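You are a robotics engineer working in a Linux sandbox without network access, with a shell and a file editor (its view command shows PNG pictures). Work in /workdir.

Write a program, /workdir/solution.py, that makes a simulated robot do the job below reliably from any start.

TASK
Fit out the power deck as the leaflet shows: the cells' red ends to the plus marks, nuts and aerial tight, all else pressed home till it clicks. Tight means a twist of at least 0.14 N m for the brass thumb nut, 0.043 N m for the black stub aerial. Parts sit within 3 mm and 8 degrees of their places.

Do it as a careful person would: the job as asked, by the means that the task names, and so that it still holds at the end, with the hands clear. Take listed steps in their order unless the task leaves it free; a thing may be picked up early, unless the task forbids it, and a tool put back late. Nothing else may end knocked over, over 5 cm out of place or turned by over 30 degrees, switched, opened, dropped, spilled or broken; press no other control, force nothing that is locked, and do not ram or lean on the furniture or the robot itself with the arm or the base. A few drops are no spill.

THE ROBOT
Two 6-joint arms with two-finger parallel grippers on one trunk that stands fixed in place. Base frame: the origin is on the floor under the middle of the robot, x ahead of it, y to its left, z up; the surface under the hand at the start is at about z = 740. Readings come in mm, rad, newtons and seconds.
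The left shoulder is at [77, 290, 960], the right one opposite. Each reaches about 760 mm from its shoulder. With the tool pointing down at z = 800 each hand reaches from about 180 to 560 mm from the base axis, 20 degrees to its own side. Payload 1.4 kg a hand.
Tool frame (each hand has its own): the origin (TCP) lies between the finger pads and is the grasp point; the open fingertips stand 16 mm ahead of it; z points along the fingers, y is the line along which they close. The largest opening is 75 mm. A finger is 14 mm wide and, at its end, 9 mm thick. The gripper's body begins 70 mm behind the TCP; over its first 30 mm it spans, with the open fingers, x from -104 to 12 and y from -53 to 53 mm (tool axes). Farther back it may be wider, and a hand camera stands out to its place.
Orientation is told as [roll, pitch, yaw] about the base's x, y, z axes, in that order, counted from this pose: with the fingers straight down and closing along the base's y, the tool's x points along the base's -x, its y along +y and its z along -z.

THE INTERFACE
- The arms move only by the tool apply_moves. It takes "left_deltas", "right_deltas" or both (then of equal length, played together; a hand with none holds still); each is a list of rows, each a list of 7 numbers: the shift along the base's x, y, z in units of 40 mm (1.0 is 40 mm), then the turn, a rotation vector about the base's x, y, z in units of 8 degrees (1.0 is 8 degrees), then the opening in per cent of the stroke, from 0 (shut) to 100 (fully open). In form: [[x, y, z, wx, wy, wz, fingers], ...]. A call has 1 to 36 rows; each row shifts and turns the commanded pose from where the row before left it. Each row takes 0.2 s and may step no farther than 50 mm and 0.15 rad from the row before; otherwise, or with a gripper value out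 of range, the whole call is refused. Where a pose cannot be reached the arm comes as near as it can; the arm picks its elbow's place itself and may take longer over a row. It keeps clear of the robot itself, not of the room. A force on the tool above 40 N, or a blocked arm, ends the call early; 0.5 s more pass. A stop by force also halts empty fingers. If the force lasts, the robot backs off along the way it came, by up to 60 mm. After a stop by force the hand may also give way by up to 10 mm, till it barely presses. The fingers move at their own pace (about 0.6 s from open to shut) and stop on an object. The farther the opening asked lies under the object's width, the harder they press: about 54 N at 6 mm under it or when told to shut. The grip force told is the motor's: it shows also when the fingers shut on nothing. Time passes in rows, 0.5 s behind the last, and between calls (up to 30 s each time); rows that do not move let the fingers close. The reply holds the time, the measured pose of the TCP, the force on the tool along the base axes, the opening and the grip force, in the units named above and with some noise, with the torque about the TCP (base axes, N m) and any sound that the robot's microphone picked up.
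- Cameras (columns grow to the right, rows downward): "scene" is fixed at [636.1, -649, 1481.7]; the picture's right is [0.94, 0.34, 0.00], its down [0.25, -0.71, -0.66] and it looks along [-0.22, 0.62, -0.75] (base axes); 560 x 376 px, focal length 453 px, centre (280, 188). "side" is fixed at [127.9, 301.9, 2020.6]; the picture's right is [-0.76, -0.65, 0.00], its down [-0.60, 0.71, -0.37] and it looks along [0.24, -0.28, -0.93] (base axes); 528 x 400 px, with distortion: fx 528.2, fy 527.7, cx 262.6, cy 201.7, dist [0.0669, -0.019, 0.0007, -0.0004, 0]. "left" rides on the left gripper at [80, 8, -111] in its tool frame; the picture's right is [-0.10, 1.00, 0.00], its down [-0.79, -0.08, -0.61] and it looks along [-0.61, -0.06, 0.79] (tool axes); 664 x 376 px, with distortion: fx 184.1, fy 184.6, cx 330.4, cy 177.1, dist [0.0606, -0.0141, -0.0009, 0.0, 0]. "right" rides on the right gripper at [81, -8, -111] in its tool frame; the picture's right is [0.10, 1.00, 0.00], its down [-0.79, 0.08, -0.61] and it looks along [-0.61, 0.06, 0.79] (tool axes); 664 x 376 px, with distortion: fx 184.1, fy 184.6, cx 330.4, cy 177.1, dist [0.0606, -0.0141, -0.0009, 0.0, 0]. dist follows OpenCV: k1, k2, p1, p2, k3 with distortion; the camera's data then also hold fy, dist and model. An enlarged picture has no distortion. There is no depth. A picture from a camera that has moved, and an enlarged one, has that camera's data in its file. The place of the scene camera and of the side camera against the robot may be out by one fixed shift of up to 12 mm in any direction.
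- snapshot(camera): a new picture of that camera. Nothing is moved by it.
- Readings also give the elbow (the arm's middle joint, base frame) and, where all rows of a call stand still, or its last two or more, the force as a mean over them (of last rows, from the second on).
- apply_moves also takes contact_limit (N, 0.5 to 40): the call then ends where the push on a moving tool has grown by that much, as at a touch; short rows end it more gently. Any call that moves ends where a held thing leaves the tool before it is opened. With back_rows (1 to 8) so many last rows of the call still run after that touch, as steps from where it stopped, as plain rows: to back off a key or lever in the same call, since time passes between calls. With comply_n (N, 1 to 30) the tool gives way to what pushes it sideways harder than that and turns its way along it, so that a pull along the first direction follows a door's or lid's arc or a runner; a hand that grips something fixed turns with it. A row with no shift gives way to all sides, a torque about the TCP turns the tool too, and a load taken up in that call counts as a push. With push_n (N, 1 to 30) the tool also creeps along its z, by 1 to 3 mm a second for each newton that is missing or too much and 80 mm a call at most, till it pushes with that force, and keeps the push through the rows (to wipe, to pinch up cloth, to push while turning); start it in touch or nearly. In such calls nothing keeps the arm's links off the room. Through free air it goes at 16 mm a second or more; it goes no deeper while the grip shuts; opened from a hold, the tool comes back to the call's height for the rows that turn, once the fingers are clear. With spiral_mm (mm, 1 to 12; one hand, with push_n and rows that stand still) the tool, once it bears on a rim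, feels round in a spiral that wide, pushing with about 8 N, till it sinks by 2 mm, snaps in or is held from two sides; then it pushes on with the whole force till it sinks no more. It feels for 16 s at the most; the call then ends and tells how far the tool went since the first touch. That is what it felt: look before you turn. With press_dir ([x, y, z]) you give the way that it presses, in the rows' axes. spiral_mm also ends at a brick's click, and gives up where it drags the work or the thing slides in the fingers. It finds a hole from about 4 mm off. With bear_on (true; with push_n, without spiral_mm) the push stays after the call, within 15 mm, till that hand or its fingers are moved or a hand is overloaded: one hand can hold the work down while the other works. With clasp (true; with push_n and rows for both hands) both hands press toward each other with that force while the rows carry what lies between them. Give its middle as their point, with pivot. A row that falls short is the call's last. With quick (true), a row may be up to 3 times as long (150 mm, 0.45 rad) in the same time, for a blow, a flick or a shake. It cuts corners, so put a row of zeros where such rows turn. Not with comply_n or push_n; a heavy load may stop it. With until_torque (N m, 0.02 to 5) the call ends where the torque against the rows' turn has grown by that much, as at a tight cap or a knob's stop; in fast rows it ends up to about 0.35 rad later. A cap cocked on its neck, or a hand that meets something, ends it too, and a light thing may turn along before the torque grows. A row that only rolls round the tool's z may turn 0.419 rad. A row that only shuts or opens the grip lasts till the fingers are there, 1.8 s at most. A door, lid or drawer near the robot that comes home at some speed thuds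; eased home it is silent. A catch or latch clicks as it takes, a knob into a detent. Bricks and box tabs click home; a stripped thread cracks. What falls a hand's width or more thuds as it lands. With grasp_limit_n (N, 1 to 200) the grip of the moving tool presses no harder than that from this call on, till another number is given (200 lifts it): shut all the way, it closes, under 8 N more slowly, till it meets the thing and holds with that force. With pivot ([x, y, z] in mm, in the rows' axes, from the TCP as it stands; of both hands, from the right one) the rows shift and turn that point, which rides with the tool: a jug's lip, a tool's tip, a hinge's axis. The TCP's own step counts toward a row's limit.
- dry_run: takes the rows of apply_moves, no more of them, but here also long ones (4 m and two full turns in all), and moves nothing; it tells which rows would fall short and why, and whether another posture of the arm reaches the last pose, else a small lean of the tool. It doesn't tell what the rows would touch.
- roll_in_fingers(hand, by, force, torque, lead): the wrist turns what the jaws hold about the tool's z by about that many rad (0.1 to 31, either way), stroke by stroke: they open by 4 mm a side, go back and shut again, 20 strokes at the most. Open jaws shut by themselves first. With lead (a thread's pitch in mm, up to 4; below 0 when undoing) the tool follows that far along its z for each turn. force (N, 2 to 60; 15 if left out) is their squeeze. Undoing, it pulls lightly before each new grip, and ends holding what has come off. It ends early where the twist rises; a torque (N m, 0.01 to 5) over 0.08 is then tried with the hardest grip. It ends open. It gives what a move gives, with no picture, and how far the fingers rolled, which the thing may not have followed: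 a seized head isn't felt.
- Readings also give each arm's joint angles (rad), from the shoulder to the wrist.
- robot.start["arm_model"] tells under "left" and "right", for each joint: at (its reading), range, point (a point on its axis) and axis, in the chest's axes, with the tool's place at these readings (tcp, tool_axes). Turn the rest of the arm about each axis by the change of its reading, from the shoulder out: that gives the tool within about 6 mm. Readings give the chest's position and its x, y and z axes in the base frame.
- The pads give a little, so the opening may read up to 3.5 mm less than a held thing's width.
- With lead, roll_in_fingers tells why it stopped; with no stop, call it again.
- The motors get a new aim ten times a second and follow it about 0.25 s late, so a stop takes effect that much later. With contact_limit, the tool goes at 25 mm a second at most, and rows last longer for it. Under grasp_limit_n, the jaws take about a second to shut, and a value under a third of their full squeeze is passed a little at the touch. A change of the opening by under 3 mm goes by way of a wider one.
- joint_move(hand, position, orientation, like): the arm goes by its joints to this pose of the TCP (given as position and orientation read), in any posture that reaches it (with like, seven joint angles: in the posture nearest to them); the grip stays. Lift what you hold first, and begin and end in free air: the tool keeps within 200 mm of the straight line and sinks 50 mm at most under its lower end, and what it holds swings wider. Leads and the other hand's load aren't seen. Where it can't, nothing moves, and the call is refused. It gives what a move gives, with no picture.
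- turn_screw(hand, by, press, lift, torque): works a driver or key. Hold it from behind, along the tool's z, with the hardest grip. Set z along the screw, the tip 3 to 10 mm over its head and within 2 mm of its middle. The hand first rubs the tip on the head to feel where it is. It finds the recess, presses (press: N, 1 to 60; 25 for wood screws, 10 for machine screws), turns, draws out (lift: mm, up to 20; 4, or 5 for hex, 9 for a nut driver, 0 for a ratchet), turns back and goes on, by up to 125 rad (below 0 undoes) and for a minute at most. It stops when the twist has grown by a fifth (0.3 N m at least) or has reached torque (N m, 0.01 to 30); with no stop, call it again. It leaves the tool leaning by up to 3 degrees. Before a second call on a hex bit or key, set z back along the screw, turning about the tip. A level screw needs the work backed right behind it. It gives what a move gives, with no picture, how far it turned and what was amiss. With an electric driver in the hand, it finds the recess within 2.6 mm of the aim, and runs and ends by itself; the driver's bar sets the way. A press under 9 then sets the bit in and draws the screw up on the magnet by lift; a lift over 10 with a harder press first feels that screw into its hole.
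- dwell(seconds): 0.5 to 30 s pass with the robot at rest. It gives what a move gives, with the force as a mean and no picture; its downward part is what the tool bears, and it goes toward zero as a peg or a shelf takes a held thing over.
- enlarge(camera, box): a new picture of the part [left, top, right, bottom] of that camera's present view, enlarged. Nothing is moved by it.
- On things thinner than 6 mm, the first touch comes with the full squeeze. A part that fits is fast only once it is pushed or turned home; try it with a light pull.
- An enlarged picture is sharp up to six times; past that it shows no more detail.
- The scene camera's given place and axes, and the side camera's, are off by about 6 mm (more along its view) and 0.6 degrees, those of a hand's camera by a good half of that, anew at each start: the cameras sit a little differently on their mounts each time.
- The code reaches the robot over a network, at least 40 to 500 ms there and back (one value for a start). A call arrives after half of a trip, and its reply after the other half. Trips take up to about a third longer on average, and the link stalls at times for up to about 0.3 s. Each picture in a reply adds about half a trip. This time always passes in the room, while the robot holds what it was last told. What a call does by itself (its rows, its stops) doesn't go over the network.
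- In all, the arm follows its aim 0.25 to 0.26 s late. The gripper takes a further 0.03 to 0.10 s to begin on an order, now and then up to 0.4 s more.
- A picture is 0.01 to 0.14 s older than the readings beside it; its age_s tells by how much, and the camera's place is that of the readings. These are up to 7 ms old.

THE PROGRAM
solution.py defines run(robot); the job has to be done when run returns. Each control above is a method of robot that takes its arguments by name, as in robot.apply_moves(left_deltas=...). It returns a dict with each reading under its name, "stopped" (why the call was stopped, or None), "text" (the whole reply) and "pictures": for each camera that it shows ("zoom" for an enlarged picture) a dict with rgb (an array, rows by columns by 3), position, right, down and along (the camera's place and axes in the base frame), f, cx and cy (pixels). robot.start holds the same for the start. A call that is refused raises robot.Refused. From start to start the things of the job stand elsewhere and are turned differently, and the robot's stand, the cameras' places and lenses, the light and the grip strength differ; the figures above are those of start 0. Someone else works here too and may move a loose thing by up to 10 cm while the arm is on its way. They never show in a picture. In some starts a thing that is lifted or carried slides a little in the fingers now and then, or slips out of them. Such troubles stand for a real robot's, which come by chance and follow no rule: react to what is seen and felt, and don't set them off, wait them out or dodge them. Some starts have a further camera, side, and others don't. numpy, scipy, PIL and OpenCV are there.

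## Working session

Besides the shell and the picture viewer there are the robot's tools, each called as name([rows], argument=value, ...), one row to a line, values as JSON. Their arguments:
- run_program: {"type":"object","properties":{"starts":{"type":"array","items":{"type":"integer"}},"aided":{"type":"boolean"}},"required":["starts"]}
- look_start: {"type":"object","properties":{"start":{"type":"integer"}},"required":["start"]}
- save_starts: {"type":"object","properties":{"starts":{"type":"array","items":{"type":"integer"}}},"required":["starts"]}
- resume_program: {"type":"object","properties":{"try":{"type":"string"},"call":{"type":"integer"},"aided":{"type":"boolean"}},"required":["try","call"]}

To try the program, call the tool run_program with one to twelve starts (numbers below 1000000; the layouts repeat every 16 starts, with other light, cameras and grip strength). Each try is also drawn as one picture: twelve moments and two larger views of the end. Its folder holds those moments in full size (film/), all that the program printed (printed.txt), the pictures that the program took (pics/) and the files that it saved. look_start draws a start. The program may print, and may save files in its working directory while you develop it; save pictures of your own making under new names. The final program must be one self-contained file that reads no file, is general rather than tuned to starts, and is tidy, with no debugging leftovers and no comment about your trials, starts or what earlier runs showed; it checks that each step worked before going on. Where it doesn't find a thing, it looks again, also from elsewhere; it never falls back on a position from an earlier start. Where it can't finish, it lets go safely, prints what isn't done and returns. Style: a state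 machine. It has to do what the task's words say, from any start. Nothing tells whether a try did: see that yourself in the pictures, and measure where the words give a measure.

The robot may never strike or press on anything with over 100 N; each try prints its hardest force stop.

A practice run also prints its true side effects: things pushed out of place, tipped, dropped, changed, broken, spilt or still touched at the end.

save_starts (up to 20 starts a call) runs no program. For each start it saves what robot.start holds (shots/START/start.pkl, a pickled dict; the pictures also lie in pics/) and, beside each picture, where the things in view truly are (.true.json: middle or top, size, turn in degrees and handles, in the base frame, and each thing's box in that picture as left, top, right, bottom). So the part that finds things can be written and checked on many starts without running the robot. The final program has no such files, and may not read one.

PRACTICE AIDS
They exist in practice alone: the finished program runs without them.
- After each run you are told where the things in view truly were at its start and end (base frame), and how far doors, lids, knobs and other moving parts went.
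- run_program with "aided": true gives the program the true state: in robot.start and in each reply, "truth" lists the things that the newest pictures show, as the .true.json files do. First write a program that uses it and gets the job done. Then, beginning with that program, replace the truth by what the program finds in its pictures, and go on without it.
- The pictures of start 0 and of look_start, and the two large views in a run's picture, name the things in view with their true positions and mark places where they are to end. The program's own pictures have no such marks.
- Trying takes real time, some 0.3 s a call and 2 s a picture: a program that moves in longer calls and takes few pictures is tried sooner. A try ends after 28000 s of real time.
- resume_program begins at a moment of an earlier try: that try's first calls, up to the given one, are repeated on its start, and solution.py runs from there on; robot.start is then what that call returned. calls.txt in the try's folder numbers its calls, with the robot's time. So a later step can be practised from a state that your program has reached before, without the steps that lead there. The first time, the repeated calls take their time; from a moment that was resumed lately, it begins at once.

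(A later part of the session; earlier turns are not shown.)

```bash
cd /workdir && cat src/k_job.py | head -520
```

```text
# ---------------------------------------------------------------------------
# The job, as a state machine: each state is a method that returns the next
# ---------------------------------------------------------------------------

TIME_LIMIT = 6000
MOST_TRIES, MOST_SEARCHES, MOST_REPLANS, MOST_REVIEWS, MOST_TROUBLES = 20, 6, 5, 25, 60
PIVOT_GRIP, STROKE_GRIP = 2.5, 30


class Progress:
    """How far the work on one part has come, and what has been tried.

    Once the part is on its seat, `rise` is how much too high it shows and `felt_rise` how much too high it feels.
    """

    def __init__(self, seats, clicks):
        self.kind, self.seats, self.clicks_before = seats[0].kind, seats, clicks
        self.mishaps, self.puts, self.misses, self.probe = [], [], [], np.zeros(2)
        self.tries = self.searches = self.misgrips = self.pushes = 0
        self.slant = self.rise = self.twist = 0.0
        self.placed = self.stood_pull = self.in_review = self.seen_twice = False
        self.felt_rise = None

    @property
    def tight(self):
        """Whether the part has taken well over the twist that is asked for."""
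        return bool(self.kind.thread) and self.twist > 1.15 * self.kind.thread.tight + 0.04


def next_probe(misses, sight):
    """The likeliest place for a part's guides, given where they were not. Pictures are least sure along their sight."""
    grid = np.moveaxis(np.mgrid[-12:13, -12:13] / 4, 0, -1)
    along, across = grid @ unit(sight[:2]), grid @ unit([-sight[1], sight[0]])
    belief = np.exp(-np.hypot(along, across / 0.65))
    for miss in misses:
        belief *= 1 - 0.9 * np.exp(-((grid - miss) ** 2).sum(2) ** 2)
    return grid[np.unravel_index(ndimage.gaussian_filter(belief, 2.0).argmax(), belief.shape)]


class Job:

    def __init__(self, robot):
        self.ear = Ear()
        self.hands = [Hand(robot, side, self.ear) for side in ('left', 'right')]
        self.postures = [(kind, kind.usual) for kind in (*KINDS, STAND)]
        self.bench = self.part = self.thing = self.move = self.focus = self.sought = self.failure = None
        self.troubles, self.reviews, self.suspects = 0, 0, []

    # ----- what several states need -----

    @property
    def able_hands(self):
        return [hand for hand in self.hands if hand.deck_sightings > 2]

    @property
    def empty_seats(self):
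        return [seat for seat in SEATS if not self.bench or seat not in self.bench.fitted]

    @property
    def clicked(self):
        """Whether the present part has clicked, with no pop since."""
        return self.ear.last_click > self.part.clicks_before

    @property
    def clicks_owed(self):
        """How many of the fitted parts have popped loose, by the count of clicks and pops."""
        return sum(seat.kind.clicks for seat in self.bench.fitted) - self.ear.clicks + self.ear.pops

    def planner(self, thing, least_room):
        return Planner(self.bench, self.able_hands, thing, self.part.seats, self.part.mishaps, self.part.puts, least_room)

    def seat_at(self, where, slack=1):
        """The empty seat that a part at this pose sits in, and its goal there; or None."""
        kind = self.part.kind
        for seat, symmetry in itertools.product(self.part.seats, kind.symmetries):
            offset = difference(self.bench.goal(seat) @ symmetry, where) / slack
            if norm(offset[:2]) < 2 and offset[2] < kind.entry and norm(offset[3:]) < 9 * DEG:
                return seat, self.bench.goal(seat) @ symmetry
        return None

    def travel(self, hand, target):
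        """Bring a hand to a pose by a safe way, once the other is out of the way."""
        for other in self.hands:
            if other is not hand and norm(other.tool[:3, 3] - other.home[:3, 3]) > 40:
                other.swing(*route(other, self.bench.obstacles(), other.home))
        try:
            hand.swing(*route(hand, self.bench.obstacles(), target))
        except Trouble:
            hand.model.barred += [] if hand.held else [target]
            raise

    def look_at(self, point, slant=0.0):
        """Observe the bench round a point with the hand that sees it best, if there is a place to look from."""
        obstacles = self.bench.obstacles()
        options = [(*viewpoint(hand, obstacles, point, slant), hand) for hand in self.able_hands]
        _, tool, hand = min(options, key=lambda option: option[0] + 60 * (norm(option[2].tool - option[2].home) < 40))
        if tool is not None:
            hand.opening = 12
            self.travel(hand, tool)
            self.bench.observe(hand, point, [(kind, posture) for kind, posture in self.postures if self.bench.loose_count(kind)])

    def widen_search(self, kind):
        """From now on look for parts of this kind however they may lie."""
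        self.postures += [(kind, posture) for posture in kind.postures if (kind, posture) not in self.postures]

    def spot_deck(self, hand):
        """Search what a hand's camera shows for the deck; its pose, or None."""
        picture, rough = hand.look(apply(hand.tool, [-45, 0, 220]), 950), []
        cues = Cues(picture, 3, 10, picture.covered(hand.blockers()))
        for pixel in np.mgrid[30:picture.size[0]:60, 30:picture.size[1]:60].reshape(2, -1).T:
            place = ground(picture, hand.camera, pixel)
            if place[0] > 200 and min(norm((place - other.kinematics.foot)[:2]) for other in self.hands) < 540:
                rough.append(DECK.usual.match(cues, hand.camera, pixel))
        for score, where in sorted(rough, key=lambda match: -match[0])[:2]:
            if score:
                picture = hand.look(where[:3, 3], 500)
                guesses = [inv(hand.camera) @ where @ pose(turn=rot_z(flip)) for flip in (0, math.pi)]
                fits = [locate(picture, DECK.shape, guess, np.linalg.inv(spread(guess, 15, [3, 3, 5])), hand.blockers())
                        for guess in guesses]
                worse, fit = sorted(fits, key=lambda fit: fit.score)
                log('deck', hand.side, worse.score, fit.score, fit.count)  # dev
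                if fit.score > max(0.62, worse.score + 0.08) and fit.count > 300:
                    deck = level(hand.camera @ fit.pose, DECK_Z)
                    hand.model.learn(hand.q, hand.sense, deck, fit.pose, fit.doubt(0.25, 0.08))
                    return deck
        return None

    def measure_held(self, doubt, toward=(0, 0, 0), guesses=()):
        """Measure the held part between the fingers, near one of some guesses, and the hand against the deck."""
        hand, load = self.move.hand, self.move.hand.held
        view = self.bench.view(hand, apply(hand.tool, load.middle) + toward, 75 + 1.2 * load.kind.radius, deck_hides=False)
        tool, kind = hand.tool, load.kind

        def match_at(where, doubt, turn):
            lever = motion_at((tool @ where)[:3, 3] - apply(tool, [0, 0, 10]))
            covariance = np.linalg.inv(spread(tool, [doubt, 0.4, doubt], [1, turn, 1]))
            return Match(view, Thing(kind, tool @ where, lever @ covariance @ lever.T), search=True)

        def matches():
            if kind in FUSES:
                # A fuse's top face fits at any slant, so its slants are tried one by one and weighed by the edges they explain.
                yield max((match_at(guess, doubt, 2) for guess in guesses or [load.pose]), key=lambda match: match.fit.support)
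                slants = [load.pose @ turned_about(kind.middle, rot_y(slant * DEG)) for slant in range(-30, 31, 6)]
                yield max((match_at(slant, 6, 2) for slant in slants), key=lambda match: match.fit.support)
                return
            if kind.radius < 22 or not kind.fold:
                # A small part's pitch hardly shows, so it counts as unchanged unless another pitch fits far better.
                steady = match_at(load.pose, doubt, 0.03)
                pitched = match_at(load.pose, doubt, 3 * doubt) if steady.fit.score < 0.89 else steady
                yield pitched if pitched.fit.score > steady.fit.score + 0.11 else steady
            else:
                yield match_at(load.pose, doubt, 3 * doubt)
            yield match_at(load.pose, 6, 18 if kind.fold else 7)

        for match in matches():
            log('held', match.agreement, match.fit.score, difference(load.pose, inv(tool) @ match.thing.pose) / [1, 1, 1, DEG, DEG, DEG], hand.gap, load.gauged)  # dev
            if match.agreement > 0.4 and load.may_lie_at(inv(tool) @ match.thing.pose):
                load.update(inv(tool) @ match.thing.pose, hand.model.mount)
                break

    def has_slid(self):
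        slid = untwist(self.move.hand.held.pose @ self.move.grasp.held)
        return norm(slid[:3]) > 4 or norm(slid[3:]) > 6 * DEG

    def offset(self):
        """How far the held part is from its goal."""
        return difference(self.move.goal, self.move.hand.tool @ self.move.hand.held.pose)

    def tool_for(self, shift):
        """The tool's pose that holds the part at its goal, shifted by so much."""
        return shifted(self.move.goal, shift) @ inv(self.move.hand.held.pose)

    def gauge_at(self, height):
        """Take in that the held part touches something at this height above its goal."""
        hand = self.move.hand
        log('  gauge', self.offset()[:3] @ self.bench.deck[:3, :3], height, hand.force)  # dev
        hand.held.pose = inv(hand.tool) @ at_height(hand.tool @ hand.held.pose, hand.camera, self.move.goal[2, 3] + height)
        hand.held.gauged = True

    def comes_free(self, point):
        """Lift the held part a little. If its seat comes along, the part is caught in it and goes back down."""
        hand, kind = self.move.hand, self.part.kind
        touch, pops = hand.tool, self.ear.pops
        hand.line(shifted(touch, [0, 0, min(6.5, kind.entry)]))
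        raised = self.bench.raised(hand, point)
        log('  pull', raised, hand.force, hand.lag[:3], self.ear.pops - pops)  # dev
        if raised > 2.2 or (kind.thread and self.ear.pops > pops):
            hand.line(touch)
            return False
        return True

    def let_go(self, thing, extra=0.0):
        """Take the load off, open the fingers till they are free, and lift them clear of a thing."""
        hand = self.move.hand
        hand.line(hand.tool)
        width, hand.held = hand.held.width if hand.held else hand.gap, None
        hand.grip(width + 2 * RELEASE_PLAY + extra)
        for _ in range(3):
            if hand.squeeze > 1.5 and hand.gap > hand.opening - 1:
                log('  wedged', hand.gap, hand.opening, hand.squeeze)  # dev
                hand.grip(hand.gap + 4)
        top = apply(thing.pose, thing.kind.shape.corners)[:, 2].max()
        closing = hand.tool[:3, 1]
        up = closing * (closing @ DOWN) - DOWN
        hand.shift(up / up[2] * max(15, top + 10 - apply(hand.tool, [0, 0, 16])[2]), pace=8)

    # ----- states that get to know the bench -----

    def find_deck(self):
        for azimuth in (None, 0.6, 0.0, -0.6, 1.0):
            for hand in sorted(self.hands, key=lambda hand: abs(hand.tool[1, 3])):
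                if azimuth is not None:
                    facing = pose(hand.kinematics.foot, rot_z(-azimuth * np.sign(hand.kinematics.foot[1])))
                    hand.swing(facing @ pose([290, 0, 990], TOOL_DOWN))
                deck = self.spot_deck(hand)
                if deck is not None:
                    self.bench = Bench(deck)
                    return self.calibrate
                if azimuth is not None:
                    hand.swing(hand.home)
        return self.give_up('the deck was not found')

    def calibrate(self):
        """Let each arm learn its errors from pictures of its own fingers and of the deck."""
        bench = self.bench
        for hand in (hand for hand in self.hands if hand.deck_sightings < 8):
            for opening in (46, 26):
                hand.grip(opening)
                hand.sight(hand.look(apply(hand.tool, [0, 0, 10]), 80), fingertips(hand.gap), np.eye(4), on_tool=True)
            poses = calibration_poses(hand, bench)
            for _ in range(14):
                poses = [tool for tool in poses if hand.model.margin(tool) > 0.1]
                if not poses or hand.deck_sightings >= 8:
                    break
                gains = [information_gain(hand, bench.deck, tool) - 0.002 * norm((tool - hand.tool)[:3, 3]) for tool in poses]
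                self.travel(hand, poses.pop(int(np.argmax(gains))))
                picture = hand.look(bench.deck[:3, 3], 340)
                if hand.sight(picture, bench.assembly, bench.deck, hand.blockers()):
                    hand.balance = hand.balance * white_balance(picture, DECK.shape, inv(hand.camera) @ bench.deck) ** 0.6
            log('errors', hand.side, len(poses), hand.balance, hand.model.errors / np.where(hand.model.SPREAD > 1, 1, DEG))  # dev
        if not self.able_hands:
            return self.give_up('the cameras could not be set by the deck')
        self.focus, self.sought = bench.deck[:3, 3], {kind: bench.loose_count(kind) for kind in KINDS}
        return self.survey

    def survey(self):
        """Look over the bench, outward from the focus, till what is sought is found."""
        bench = self.bench
        missing = [kind for kind in self.sought if sum(t.quality > SURE for t in bench.loose(kind)) < self.sought[kind]]
        if not missing or self.failure:
            return self.choose
        for thing in (t for kind in missing for t in bench.loose(kind) if t.quality <= SURE and not t.examined):
            thing.examined = True
            self.look_at(thing.middle)
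            return self.survey
        distance = np.linalg.norm(bench.places - bench.deck[:3, 3], axis=2)
        reach = np.min([np.linalg.norm((bench.places - hand.kinematics.foot)[..., :2], axis=2) for hand in self.hands], 0)
        wanted = ndimage.binary_opening(~bench.seen & (distance < 500) & (reach < 680) & (bench.places[..., 0] > 180), np.ones((3, 3)))
        if not wanted.any():
            return self.choose
        worth = wanted * np.exp(-np.linalg.norm(bench.places - self.focus, axis=2) / 120)
        worth = ndimage.gaussian_filter(worth, (16, 8), mode='constant')
        best = np.unravel_index(worth.argmax(), worth.shape)
        self.look_at(bench.places[best], self.part.slant if self.part else 0.0)
        if (bench.seen & wanted).sum() < 100:
            bench.seen[max(best[0] - 25, 0):best[0] + 26, max(best[1] - 15, 0):best[1] + 16] = True
        return self.survey

    def search(self):
        """Start a new survey for a part that is not where it was thought to be, each time from another side."""
        part = self.part
        part.searches += 1
        if part.searches > MOST_SEARCHES:
            return self.give_up(f'the {part.kind.name} was not found')
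        self.widen_search(part.kind)
        self.sought, part.slant = {part.kind: 1}, (0.0, 0.6, -0.6)[(part.searches - 1) % 3]
        self.bench.seen[:] = False
        return self.survey

    # ----- states that fetch a part -----

    def choose(self):
        """Take the leaflet's next part, and have a fresh look at where it lies."""
        self.move, seats = None, self.empty_seats
        if not seats or self.failure:
            return self.finish
        if max(hand.time for hand in self.hands) > TIME_LIMIT:
            return self.give_up('the time is up')
        part = self.part = self.part or Progress([seat for seat in seats if seat.kind is seats[0].kind], self.ear.clicks)
        things = self.bench.loose(part.kind)
        if not things:
            return self.search
        self.focus = things[0].middle
        self.look_at(self.focus, part.slant)
        things = [thing for thing in self.bench.loose(part.kind) if thing.quality > (SURE if part.searches < 2 else 0.4)]
        if not things:
            return self.search
        self.thing = min(things, key=lambda thing: norm(thing.middle - self.focus))
        self.thing.pose = self.thing.settled().pose
        return self.plan

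    def plan(self):
        """Decide which hand takes the part, how, and where to."""
        part, thing = self.part, self.thing
        part.tries += 1
        if part.tries > MOST_TRIES:
            return self.give_up(f'the {part.kind.name} would not go in')
        thing.pose = shifted(thing.pose, [0, 0, max(0, TABLE_Z - thing.kind.lowest(thing.pose))])
        for least_room in (0.3, -1.5, -6):
            move = self.planner(thing, least_room).fetching()
            if move.hand:
                self.move = move
                m = self.move; log('plan', part.kind.name, m.hand.side, 'tilt', m.grasp.tilt / DEG, 'cost', m.cost, 'seat', m.seat and m.seat.pose[:3, 3], 'width', m.grasp.width, untwist(inv(m.grasp.tool))[:3], least_room, 'rank', m.rank, 'up', thing.pose[2, :3], 'rough' * m.grasp.rough)  # dev
                return self.approach
        log('no plan', part.kind.name, untwist(self.thing.pose))  # dev
        part.tries += 2
        return self.look_again

    def look_again(self):
        """Have a look at the part from another side, and allow for any way in which it may lie."""
        part = self.part
        part.slant, part.seen_twice = 0.6 if part.slant <= 0 else -0.6, True
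        self.widen_search(part.kind)
        return self.choose

    def approach(self):
        """Bring the open fingers near the part and measure it from there."""
        bench, move, hand, thing = self.bench, self.move, self.move.hand, self.thing
        hand.opening = move.grasp.opening
        planned = move.start @ move.grasp.tool
        self.travel(hand, planned @ STANDOFF)
        view = bench.view(hand, thing.middle, 70 + 2 * thing.kind.radius)
        others = [other.blocker(view.camera) for other in bench.screens(thing, view.camera[:3, 3])]
        match = Match(view, Thing(thing.kind, move.start), others, search=True)
        log('close', match.agreement, match.fit.score, difference(move.start, match.thing.pose) / [1, 1, 1, DEG, DEG, DEG], 'lowest', thing.kind.lowest(match.thing.pose) - TABLE_Z)  # dev
        rival = view.rival(thing, match, others)
        if rival:
            thing.pose, thing.runners_up = rival.thing.settled().pose, []
            return self.plan
        if match.agreement < 0.35:
            self.part.mishaps.append((hand, planned))
            bench.doubted.append(thing)
            thing.quality *= 0.7
        if match.agreement < (0.35 if self.part.seen_twice else 0.6):
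            return self.look_again
        thing.pose = move.start = match.thing.settled().pose
        thing.runners_up = []
        if self.seat_at(thing.pose) and self.part.pushes < 3:
            move.seat, move.goal = self.seat_at(thing.pose)
            self.part.placed = True
            bench.things.remove(thing)
            return self.inspect
        target, obstacles = thing.pose @ move.grasp.tool, bench.obstacles(without=thing)
        room, planned_room = (obstacles.clearance(gripper(hand.opening), tool)[0] for tool in (target, planned))
        reachable = all(hand.model.margin(shifted(target, [0, 0, rise])) > 0 for rise in (0, 30))
        return self.pick if reachable and room > min(0, planned_room) - 1.5 else self.plan

    def pick(self):
        """Close the fingers on the part and lift it."""
        move, hand, grasp, part = self.move, self.move.hand, self.move.grasp, self.part
        target = move.start @ grasp.tool
        foot = part.kind.lowest(move.start)
        spare = apply(target, gripper(grasp.opening).corners)[:, 2].min() - foot
        by_touch = spare < 3 and foot < TABLE_Z + 5
        hand.settle(target @ pose([0, 0, -14]), within=0.8)
        met = hand.advance(shifted(target, [0, 0, 2 * by_touch]), target[:3, 2], 4)
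        if by_touch and not met:
            met = hand.advance(shifted(target, [0, 0, -spare - 3]))
        if met:
            hand.line(shifted(hand.tool, [0, 0, 0.5]))
        miss = apply(inv(target), hand.tool[:3, 3])
        if miss[2] > -4:
            hand.grip(0)
        log('pick', 'miss', miss, 'touch', by_touch, met, 'gap', hand.gap, hand.force)  # dev
        if not grasp.fits(hand.gap, strictly=move.seat is not None and part.misgrips < 2):
            part.mishaps.append((hand, target))
            part.misgrips += 1
            hand.grip(grasp.opening)
            hand.line(target @ STANDOFF)
            return self.look_again
        hand.held = Load(part.kind, shifted(inv(grasp.held), -miss * [1, 0, not met]), grasp.width)
        if grasp.rough:
            hand.held.width, hand.held.replans = hand.gap + 1, MOST_REPLANS
        self.bench.things.remove(self.thing)
        part.pushes, part.misgrips, part.felt_rise = 0, 0, None
        part.stood_pull = part.in_review = part.seen_twice = False
        if self.seat_at(move.start, 2) and not self.comes_free(move.start[:3, 3]):
            move.seat, move.goal = self.seat_at(move.start, 2)
            part.placed = part.stood_pull = True
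            return self.press
        hand.shift([0, 0, 25])
        return self.carry

    def carry(self):
        move, hand, part = self.move, self.move.hand, self.part
        if move.stroke:
            return self.pivot
        if move.seat is None:
            self.travel(hand, self.tool_for([0, 0, 18]))
            return self.put_down
        part.misses, part.probe, part.clicks_before = [], np.zeros(2), self.ear.clicks
        self.travel(hand, self.tool_for(self.bench.beside(move.seat) + [0, 0, part.kind.entry + 14]))
        return self.gauge if part.kind.thread else self.align

    def replan(self):
        """Decide anew what to do with the part in the hand, as it now lies between the fingers."""
        hand, load, part = self.move.hand, self.move.hand.held, self.part
        planner = self.planner(Thing(load.kind, hand.tool @ load.pose), -1.8)
        pick = Move(0.0, hand, Grasp(inv(load.pose), inv(load.pose), load.width, round(load.width + 7), load.tilt, 0.0))
        part.tries += 0.5
        load.replans += 1
        move = Move(math.inf)
        if load.replans <= MOST_REPLANS and part.tries < MOST_TRIES and not self.failure:
            move = planner.carrying_on(pick)
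        move = move if move.hand else planner.riddance(pick)
        if not move.hand:
            return self.set_down
        log('replan', 'tilt', move.grasp.tilt / DEG, 'cost', move.cost, move.seat and move.seat.pose[:3, 3], bool(move.stroke))  # dev
        self.move = move
        return self.carry

    def pivot(self):
        """Stand a fuse up between the fingers: hold it lightly and push its blades against a wall."""
        hand, load, stroke = self.move.hand, self.move.hand.held, self.move.stroke
        out, along = stroke.wall[:3, :2].T
        self.travel(hand, shifted(stroke.tools[0], 5 * out + [0, 0, 12]))
        self.measure_held(2)
        if self.has_slid():
            return self.replan
        before = inv(load.pose)
        stroke = Stroke(stroke.wall, stroke.lean, before)
        log('pivot', 'wall', apply(inv(self.bench.deck), stroke.wall[:3, 3]), 'lean', stroke.lean / DEG, 'slant', slant_of(before) / DEG, 'by', stroke.angle / DEG, 'hinge', hinge(before), apply(load.pose, hinge(before)))  # dev
        hand.settle(shifted(stroke.tools[0], 2 * out), within=0.8)
        hand.grip(0, squeeze=PIVOT_GRIP)
        arc = np.array([tool[:3, 3] for tool in stroke.tools])
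        for _ in range(24):
            here = hand.tool[:3, 3]
            short = (here - arc[-1]) @ out
            rise = np.interp(1.2 - here @ out, -arc @ out, arc[:, 2]) - here[2]
            log('   stroke', 'short', short, 'rise', rise, 'F', hand.force @ stroke.wall[:3, :3], 'lag', hand.lag[:3] @ stroke.wall[:3, :3], hand.gap, hand.squeeze)  # dev
            if short < -0.5 or hand.lag[:3] @ out < -20:
                break
            hand.shift(-out * min(2, short + 1.5) + 0.4 * along * ((arc[0] - here) @ along) + [0, 0, 0.8 * rise])
        done = np.interp(-here @ out, -arc @ out, np.linspace(0, stroke.angle, len(arc)))
        hand.line(shifted(hand.tool, 5 * out + [0, 0, 2]))
        hand.grip(0)
        self.measure_held(1.5, guesses=[inv(pivoted(before, done + more * DEG)) for more in range(-14, 9, 4)])
        log('   now slant', slant_of(inv(load.pose)) / DEG, 'tip', load.pose[:3, 3], 'tilt', math.acos((hand.tool @ load.pose)[2, 2]) / DEG)  # dev
        return self.replan

    def put_down(self):
        """Put the part on the table, to take it up again in a better grip."""
        hand = self.move.hand
        self.measure_held(2)
        hand.line(self.tool_for([0, 0, 6]))
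        return self.set_down

    def set_down(self):
        """Lower the part till it touches something, and let it go."""
        hand = self.move.hand
        thing = Thing(hand.held.kind, hand.tool @ hand.held.pose)
        hand.advance(shifted(hand.tool, [0, 0, TABLE_Z - 5 - thing.kind.lowest(thing.pose)]))
        thing.pose = hand.tool @ hand.held.pose
        log('down', thing.kind.lowest(thing.pose) - TABLE_Z)  # dev
        self.let_go(thing, 2)
        self.bench.things.append(thing)
        self.widen_search(thing.kind)
        self.part.puts.append(self.move.rank)
        return self.choose

    # ----- states that fit a part -----

    def gauge(self):
        """Touch down beside the stud, to learn how far the part stands out of the fingers."""
        hand, part = self.move.hand, self.part
        beside = self.bench.beside(self.move.seat)
        self.measure_held(2, 8 * DOWN)
        if self.has_slid():
            return self.replan
        hand.settle(self.tool_for(beside + [0, 0, part.kind.entry + 3]), within=1.0)
        hand.advance(self.tool_for(beside + 7 * DOWN), step=2.5)
        hand.bear(4.5)
        self.measure_held(1, 5 * DOWN)
        if hand.force[2] > 2.5 and abs(self.offset()[2]) < 5.5:
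            self.gauge_at(0)
        hand.line(self.tool_for(beside + [0, 0, part.kind.entry + 5]))
        if hand.held.gauged:
            hand.settle(self.tool_for([0, 0, part.kind.entry + 5]), within=1.0)
        return self.align

    def align(self):
        """Bring the part squarely over its seat, by what the camera shows of both."""
        hand, kind = self.move.hand, self.part.kind
        above = [*self.part.probe, kind.entry + 5]
        for doubt in (2, 1, 1):
            self.measure_held(doubt, 8 * DOWN)
            if self.has_slid() or (kind.thread and not hand.held.gauged):
                return self.replan
            miss = self.offset() - [*above, 0, 0, 0]
            log('align', miss / [1, 1, 1, DEG, DEG, DEG], self.part.probe)  # dev
            if norm(miss[:2]) < 1.0 and abs(miss[2]) < 3 and norm(miss[3:]) < min(2 * DEG, 0.6 / kind.radius):
                break
            hand.settle(self.tool_for(above), within=0.8)
        return self.insert

    def insert(self):
        """Lower the part into its guides."""
        hand, kind, pops = self.move.hand, self.part.kind, self.ear.pops
        if kind.thread:
            hand.grip(0, squeeze=kind.thread.starting_grip)
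        hand.advance(self.tool_for([*self.part.probe, -2]), step=2.5)
        if kind.thread:
            hand.bear(4.5)
        else:
            for force, below in ((8, math.inf), (16, (kind.entry - 1) * kind.clicks)):
                if kind.caught < self.offset()[2] < below and not self.clicked:
                    hand.press(force)
        log('  at', self.offset()[:3] @ self.bench.deck[:3, :3], self.offset()[3:] @ self.bench.deck[:3, :3] / DEG, 'F', hand.force, 'lag', hand.lag[:3])  # dev
```

```bash
cd /workdir && sed -n 520,800p src/k_job.py
```

```text
        log('  at', self.offset()[:3] @ self.bench.deck[:3, :3], self.offset()[3:] @ self.bench.deck[:3, :3] / DEG, 'F', hand.force, 'lag', hand.lag[:3])  # dev
        if self.offset()[2] > kind.caught and not (self.ear.pops > pops if kind.thread else self.clicked):
            return self.feel
        self.part.placed = True
        hand.shift(-0.7 * hand.lag[:3] * [1, 1, 0])
        return self.start_thread if kind.thread else self.press

    def feel(self):
        """The part seems to have landed on the rim of its guides: note where, lift it, and choose where to try next."""
        move, hand, part, kind = self.move, self.move.hand, self.part, self.part.kind
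        self.measure_held(1, 5 * DOWN)
        if abs(self.offset()[2] - kind.entry) < 2 and not hand.held.gauged:
            self.gauge_at(kind.entry)
        part.misses.append(self.offset()[:2])
        touch = hand.tool
        if not self.comes_free(move.goal[:3, 3]):
            part.placed = True
            return self.start_thread if kind.thread else self.press
        if self.offset()[2] < kind.entry + 2.5:
            hand.shift([0, 0, kind.entry + 5 - self.offset()[2]])
        if len(part.misses) > 7:
            part.tries += 2
            part.mishaps.append((hand, touch))
            hand.held.replans = MOST_REPLANS
            return self.replan
        part.probe = next_probe(part.misses, move.goal[:3, 3] - hand.camera[:3, 3])
        hand.settle(self.tool_for([*part.probe, kind.entry + 5]), within=0.8)
        return self.align

    def press(self):
        """Push the part home, still holding it."""
        hand = self.move.hand
        if self.part.kind.clicks and (not self.clicked or self.offset()[2] > 3):
            hand.press(20)
        if hand.force[2] < 5:
            hand.bear(7)
        log('  pressed', self.clicked, self.offset()[2], hand.force)  # dev
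        return self.release

    def release(self):
        self.let_go(Thing(self.part.kind, self.move.goal), 2 * bool(self.part.kind.thread))
        return self.inspect

    def inspect(self):
        """Look at the part on its seat, and go on by what shows."""
        bench, move, part, kind = self.bench, self.move, self.part, self.part.kind
        view = bench.view(move.hand, apply(move.goal, kind.middle), 75 + 1.2 * kind.radius, deck_hides=False)
        covariance = np.linalg.inv(spread(np.eye(4), [0.5, 0.5, 2], 2))
        match = max((Match(view, Thing(kind, shifted(move.goal, [0, 0, rise]), covariance),
                           [(bench.assembly, inv(view.camera) @ bench.deck, -0.3)], search=True)
                     for rise in (0, 4)), key=lambda match: match.agreement)
        offset = difference(move.goal, match.thing.pose)
        log('  result', kind.name, match.agreement, offset[:3] @ bench.deck[:3, :3], offset[3:] / DEG, self.clicked or part.tight)  # dev
        there = match.agreement > 0.3 and norm(offset[:2]) < 2.5 and -3.5 < offset[2] < kind.entry + 3
        part.rise, tilt = offset[2] * there, norm(offset[3:5]) * there
        if kind.thread:
            home = part.tight and part.rise < (7 if move.seat.on else 3)
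        elif not kind.clicks:
            home = there and part.rise < 2 and tilt < 1.5 * DEG
        elif part.felt_rise is None:
            home = self.clicked and part.rise < 1.8 and tilt < 4 * DEG and not part.misses
        else:
            home = abs(part.felt_rise) < 3.3 and (self.clicked or (there and (part.stood_pull or part.in_review)))
        if home:
            return self.seated
        is_host = any(seat.on is move.seat for seat in bench.fitted)
        if not (there or is_host or (kind.clicks and self.clicked)):
            return self.lost
        part.pushes += 1
        if kind.thread:
            return self.screw if part.pushes < 5 else self.give_up(f'the {kind.name} would not tighten')
        if part.pushes < 3:
            return self.push_home
        if is_host or part.stood_pull:
            return self.seated
        self.thing, part.placed = match.thing, False
        bench.things.append(self.thing)
        return self.plan

    def push_home(self):
        """Press on top of the part with the shut fingers, and feel how high it then stands."""
        move, part = self.move, self.part
        planner = self.planner(Thing(part.kind, move.goal), -1.0)
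        top = apply(move.goal, part.kind.button) + [0, 0, part.rise]
        leans = [np.eye(3), *[turn(angle) for turn in (rot_x, rot_y) for angle in (-0.2, 0.2)]]
        tools = [pose(top, rot_z(yaw_of(move.goal) + yaw * DEG) @ lean @ TOOL_DOWN) @ pose([0, 0, -16])
                 for yaw in range(0, 360, 15) for lean in leans]
        costs = [(planner.cost(hand, shifted(tool, 2 * DOWN), 0) + min(5, planner.cost(hand, tool, 8))
                  + 30 * (1 + tool[2, 2]) + apart(tool, hand.tool) / 300, hand, tool) for hand in self.able_hands for tool in tools]
        cost, hand, tool = min(costs, key=lambda option: option[0])
        if cost == math.inf:
            return self.inspect
        log('  push pose', cost, planner.obstacles.clearance(gripper(0), tool)[0], tool[:3, 1])  # dev
        move.hand, hand.opening, clicks, pops = hand, 0, self.ear.clicks, self.ear.pops
        part.mishaps.append((hand, tool))
        self.travel(hand, shifted(tool, [0, 0, 12]))
        self.bench.view(hand, top, 110)
        hand.grip(0)
        hand.settle(shifted(tool, [0, 0, 4]), within=1.0)
        if hand.advance(shifted(tool, 8 * DOWN)):
            if self.ear.clicks == clicks:
                hand.press(23)
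            hand.press(9)
        part.felt_rise = part.rise + hand.tool[2, 3] - tool[2, 3]
        log('  pushed', self.clicked, part.felt_rise, hand.force)  # dev
        hand.line(shifted(hand.tool, [0, 0, 14]))
        hand.grip(next((gap for gap in (34, 20, 8) if planner.obstacles.clearance(gripper(gap), hand.tool)[0] > 2), 0))
        if self.ear.pops > pops:
            part.in_review = part.stood_pull = False
        return self.inspect

    def turning(self, hand, tool):
        """Poses of the tool round the seat's axis, counterclockwise, as far to both sides as the hand has room to go."""
        obstacles, shape = self.bench.obstacles(), gripper(round(self.part.kind.thread.width + 7))
        sides = []
        for sign in (-1, 1):
            tools = (turned_about(self.move.goal[:3, 3], rot_z(sign * 0.14 * k)) @ tool for k in range(sign > 0, 24))
            sides.append(list(itertools.takewhile(
                lambda other: hand.model.margin(other) > 0.08 and obstacles.clearance(shape, shifted(other, 2 * DOWN))[0] > 0.3, tools)))
        return sides[0][::-1] + sides[1]

    def start_thread(self):
        """Give the part its first turn while bearing on it, so that it stays on its stud."""
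        hand = self.move.hand
        start = shifted(hand.tool, [*-self.offset()[:2], -1.5])
        tools = self.turning(hand, start)
        here = min(range(len(tools)), key=lambda k: apart(tools[k], start), default=0)
        log('  span', len(tools), here)  # dev
        hand.follow([hand.joints(tool) for tool in tools[here::-1]])
        log('  first', self.offset()[:3], hand.force, hand.torque)  # dev
        return self.release

    def screw(self):
        """Run the part down its thread, stroke by stroke, till it resists."""
        move, kind = self.move, self.part.kind
        grips = [pose(move.goal[:3, 3] + [0, 0, kind.thread.height + 16], rot_z(yaw) @ TOOL_DOWN) for yaw in (0, 0.8, -0.8)]
        tools, hand = max(((self.turning(hand, grip), hand) for hand in self.able_hands for grip in grips),
                          key=lambda option: min(len(option[0]), 22) + 3 * (option[1] is move.hand))
        if len(tools) < 4:
            return self.give_up(f'there is no room to turn the {kind.name}')
        move.hand, hand.opening = hand, kind.thread.width + 7
        first = min(range(len(tools)), key=lambda k: abs(k - len(tools) / 2))
        self.straddle(tools[first])
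        twists = []
        for stroke in range(math.ceil(55 / (0.14 * len(tools)))):
            if not self.wind_back(tools[1 if stroke else first:], STROKE_GRIP):
                break
            hand.follow([hand.joints(shifted(tool, 2 * DOWN)) for tool in tools[-2::-1]])
            twists.append(hand.twist)
            idle = min(np.median(twists), 0.08)
            log('  stroke', stroke, len(tools), 'twist %.3f' % hand.twist, 'T', hand.torque, 'F', hand.force, hand.lag[:3], hand.gap)  # dev
            rolled_off = hand.gap < kind.thread.width - 4 or norm(hand.lag[:2]) > 4
            if rolled_off or hand.torque[2] > 0.14 or hand.twist > idle + 0.1:
                self.part.twist = self.tighten(tools, idle)
                if self.part.tight:
                    break
        return self.release

    def straddle(self, tool):
        """Bring the open fingers down round the part from above."""
        hand, kind = self.move.hand, self.part.kind
        self.travel(hand, shifted(tool, [0, 0, max(14, kind.top - kind.thread.height + 12)]))
        self.bench.view(hand, self.move.goal[:3, 3], 110)
        hand.settle(tool, within=1.0)

    def wind_back(self, tools, squeeze):
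        """Open the fingers, turn them back and grip anew. Tells whether the part is between them."""
        hand, width = self.move.hand, self.part.kind.thread.width
        hand.grip(width + 7)
        hand.follow([hand.joints(tool) for tool in tools])
        if norm((hand.tool - tools[-1])[:2, 3]) > 5.5:
            # A finger has caught on something beside the part.
            log('  caught', hand.lag[:3])  # dev
            hand.line(shifted(hand.tool, [0, 0, 12]))
            self.straddle(tools[-1])
        hand.grip(0, squeeze=squeeze)
        return abs(hand.gap - width) < 4

    def tighten(self, tools, idle):
        """Grip the part hard and turn it on in small steps. Tells what twist it took."""
        hand, thread, twists = self.move.hand, self.part.kind.thread, [0.0, 0.0]
        self.wind_back(tools[1:], thread.final_grip)
        for tool in tools[-2::-1]:
            hand.follow([hand.joints(shifted(tool, DOWN))])
            twists.append((hand.twist - idle + hand.torque[2] - 0.04) / 2)
            log('  tighten', 'twist %.3f' % hand.twist, twists[-1], 'T', hand.torque, 'F', hand.force)  # dev
            if min(twists[-2:]) > 1.7 * thread.tight + 0.045:
                break
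        return sorted(twists)[-2]

    def seated(self):
        """Note the part as fitted. After a pop that no click has made good, its neighbours need another look."""
        bench, move, ear = self.bench, self.move, self.ear
        bench.set_fitted(move.seat, move.goal)
        outcome = f'tight at {self.part.twist:.2f} N m' if self.part.tight else 'clicked home' if self.clicked else 'in place'
        print(f'{move.seat.kind.name}: {outcome}')
        if move.seat.kind in (BOARD, NUT):
            bench.measure_board(move.hand)
        if ear.popped_at is not None:
            self.suspects = sorted((seat for seat in bench.fitted if seat.kind.clicks and not (seat is move.seat and self.clicked)),
                                   key=lambda seat: norm((bench.goal(seat)[:3, 3] - ear.popped_at)[:2]))
        if self.clicks_owed <= 0 or not self.suspects or self.reviews == MOST_REVIEWS:
            self.suspects = []
            ear.pops -= self.clicks_owed
        self.part = ear.popped_at = None
        return self.review if self.suspects else self.choose

    def review(self):
        """Press a part that may have come loose once more."""
        seat = self.suspects.pop(0)
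        self.reviews += 1
        self.part = Progress([seat], self.ear.clicks)
        self.part.placed, self.part.in_review, self.part.pushes = True, True, 1
        self.move = Move(0.0, self.move.hand, goal=self.bench.deck @ self.bench.fitted[seat], seat=seat)
        self.bench.set_fitted(seat, None)
        log('review', seat.kind.name)  # dev
        return self.push_home

    # ----- states for when something has gone wrong, and the end -----

    def lost(self):
        """Search for a part that has left the hand or its seat, outward from the hand."""
        part = self.part
        part.placed = part.in_review = part.stood_pull = False
        part.felt_rise, part.twist, part.tries = None, 0.0, part.tries + 1
        self.widen_search(part.kind)
        self.focus, self.sought = np.r_[self.move.hand.tool[:2, 3], TABLE_Z], {part.kind: self.bench.loose_count(part.kind)}
        self.bench.seen[:], self.move = False, None
        return self.survey

    def recover(self, trouble):
        """Get clear after a stop or a slip, and take the work up again from how things now are."""
        self.troubles += 1
        print(f'trouble: {trouble}')
        log('TROUBLE', repr(trouble))  # dev
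        if self.troubles > MOST_TROUBLES:
            return self.give_up(str(trouble)) if self.troubles < MOST_TROUBLES + 5 else None
        if self.failure and not self.bench:
            return None
        if self.part is None or self.move is None:
            return self.find_deck if self.bench is None else self.calibrate if self.sought is None else self.survey
        hand, load = self.move.hand, self.move.hand.held
        if self.part.placed:
            return self.release
        self.part.mishaps.append((hand, hand.tool))
        if not load and hand.opening < hand.gap - 1:
            hand.grip(hand.gap + 7)
        raised = lifted(hand, hand.tool, 25, 0)
        if hand.model.margin(raised) > 0:
            hand.line(raised)
        if load:
            hand.grip(0)
            load.gauged = False
            self.measure_held(4)
            return self.replan
        return self.lost if isinstance(trouble, Slip) else self.choose

    def give_up(self, why):
        """Note why the job cannot be finished; the next state lets go of what is held."""
        self.failure = self.failure or why
        hand = self.move and self.move.hand
        return self.finish if not (hand and hand.held) else self.release if self.part.placed else self.replan

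    def finish(self):
        """Take the hands clear of the work."""
        for hand in self.hands if self.bench else ():
            hand.swing(*route(hand, self.bench.obstacles(), hand.home))


def run(robot):
    job = Job(robot)
    state = job.find_deck
    while state:
        try:
            state = state()
        except Exception as trouble:
            state = functools.partial(job.recover, trouble)
    if job.empty_seats:
        print(f'Stopped: {job.failure}. Not fitted:', ', '.join(seat.kind.name for seat in job.empty_seats))
    else:
        print('The power deck is fitted out.')
```

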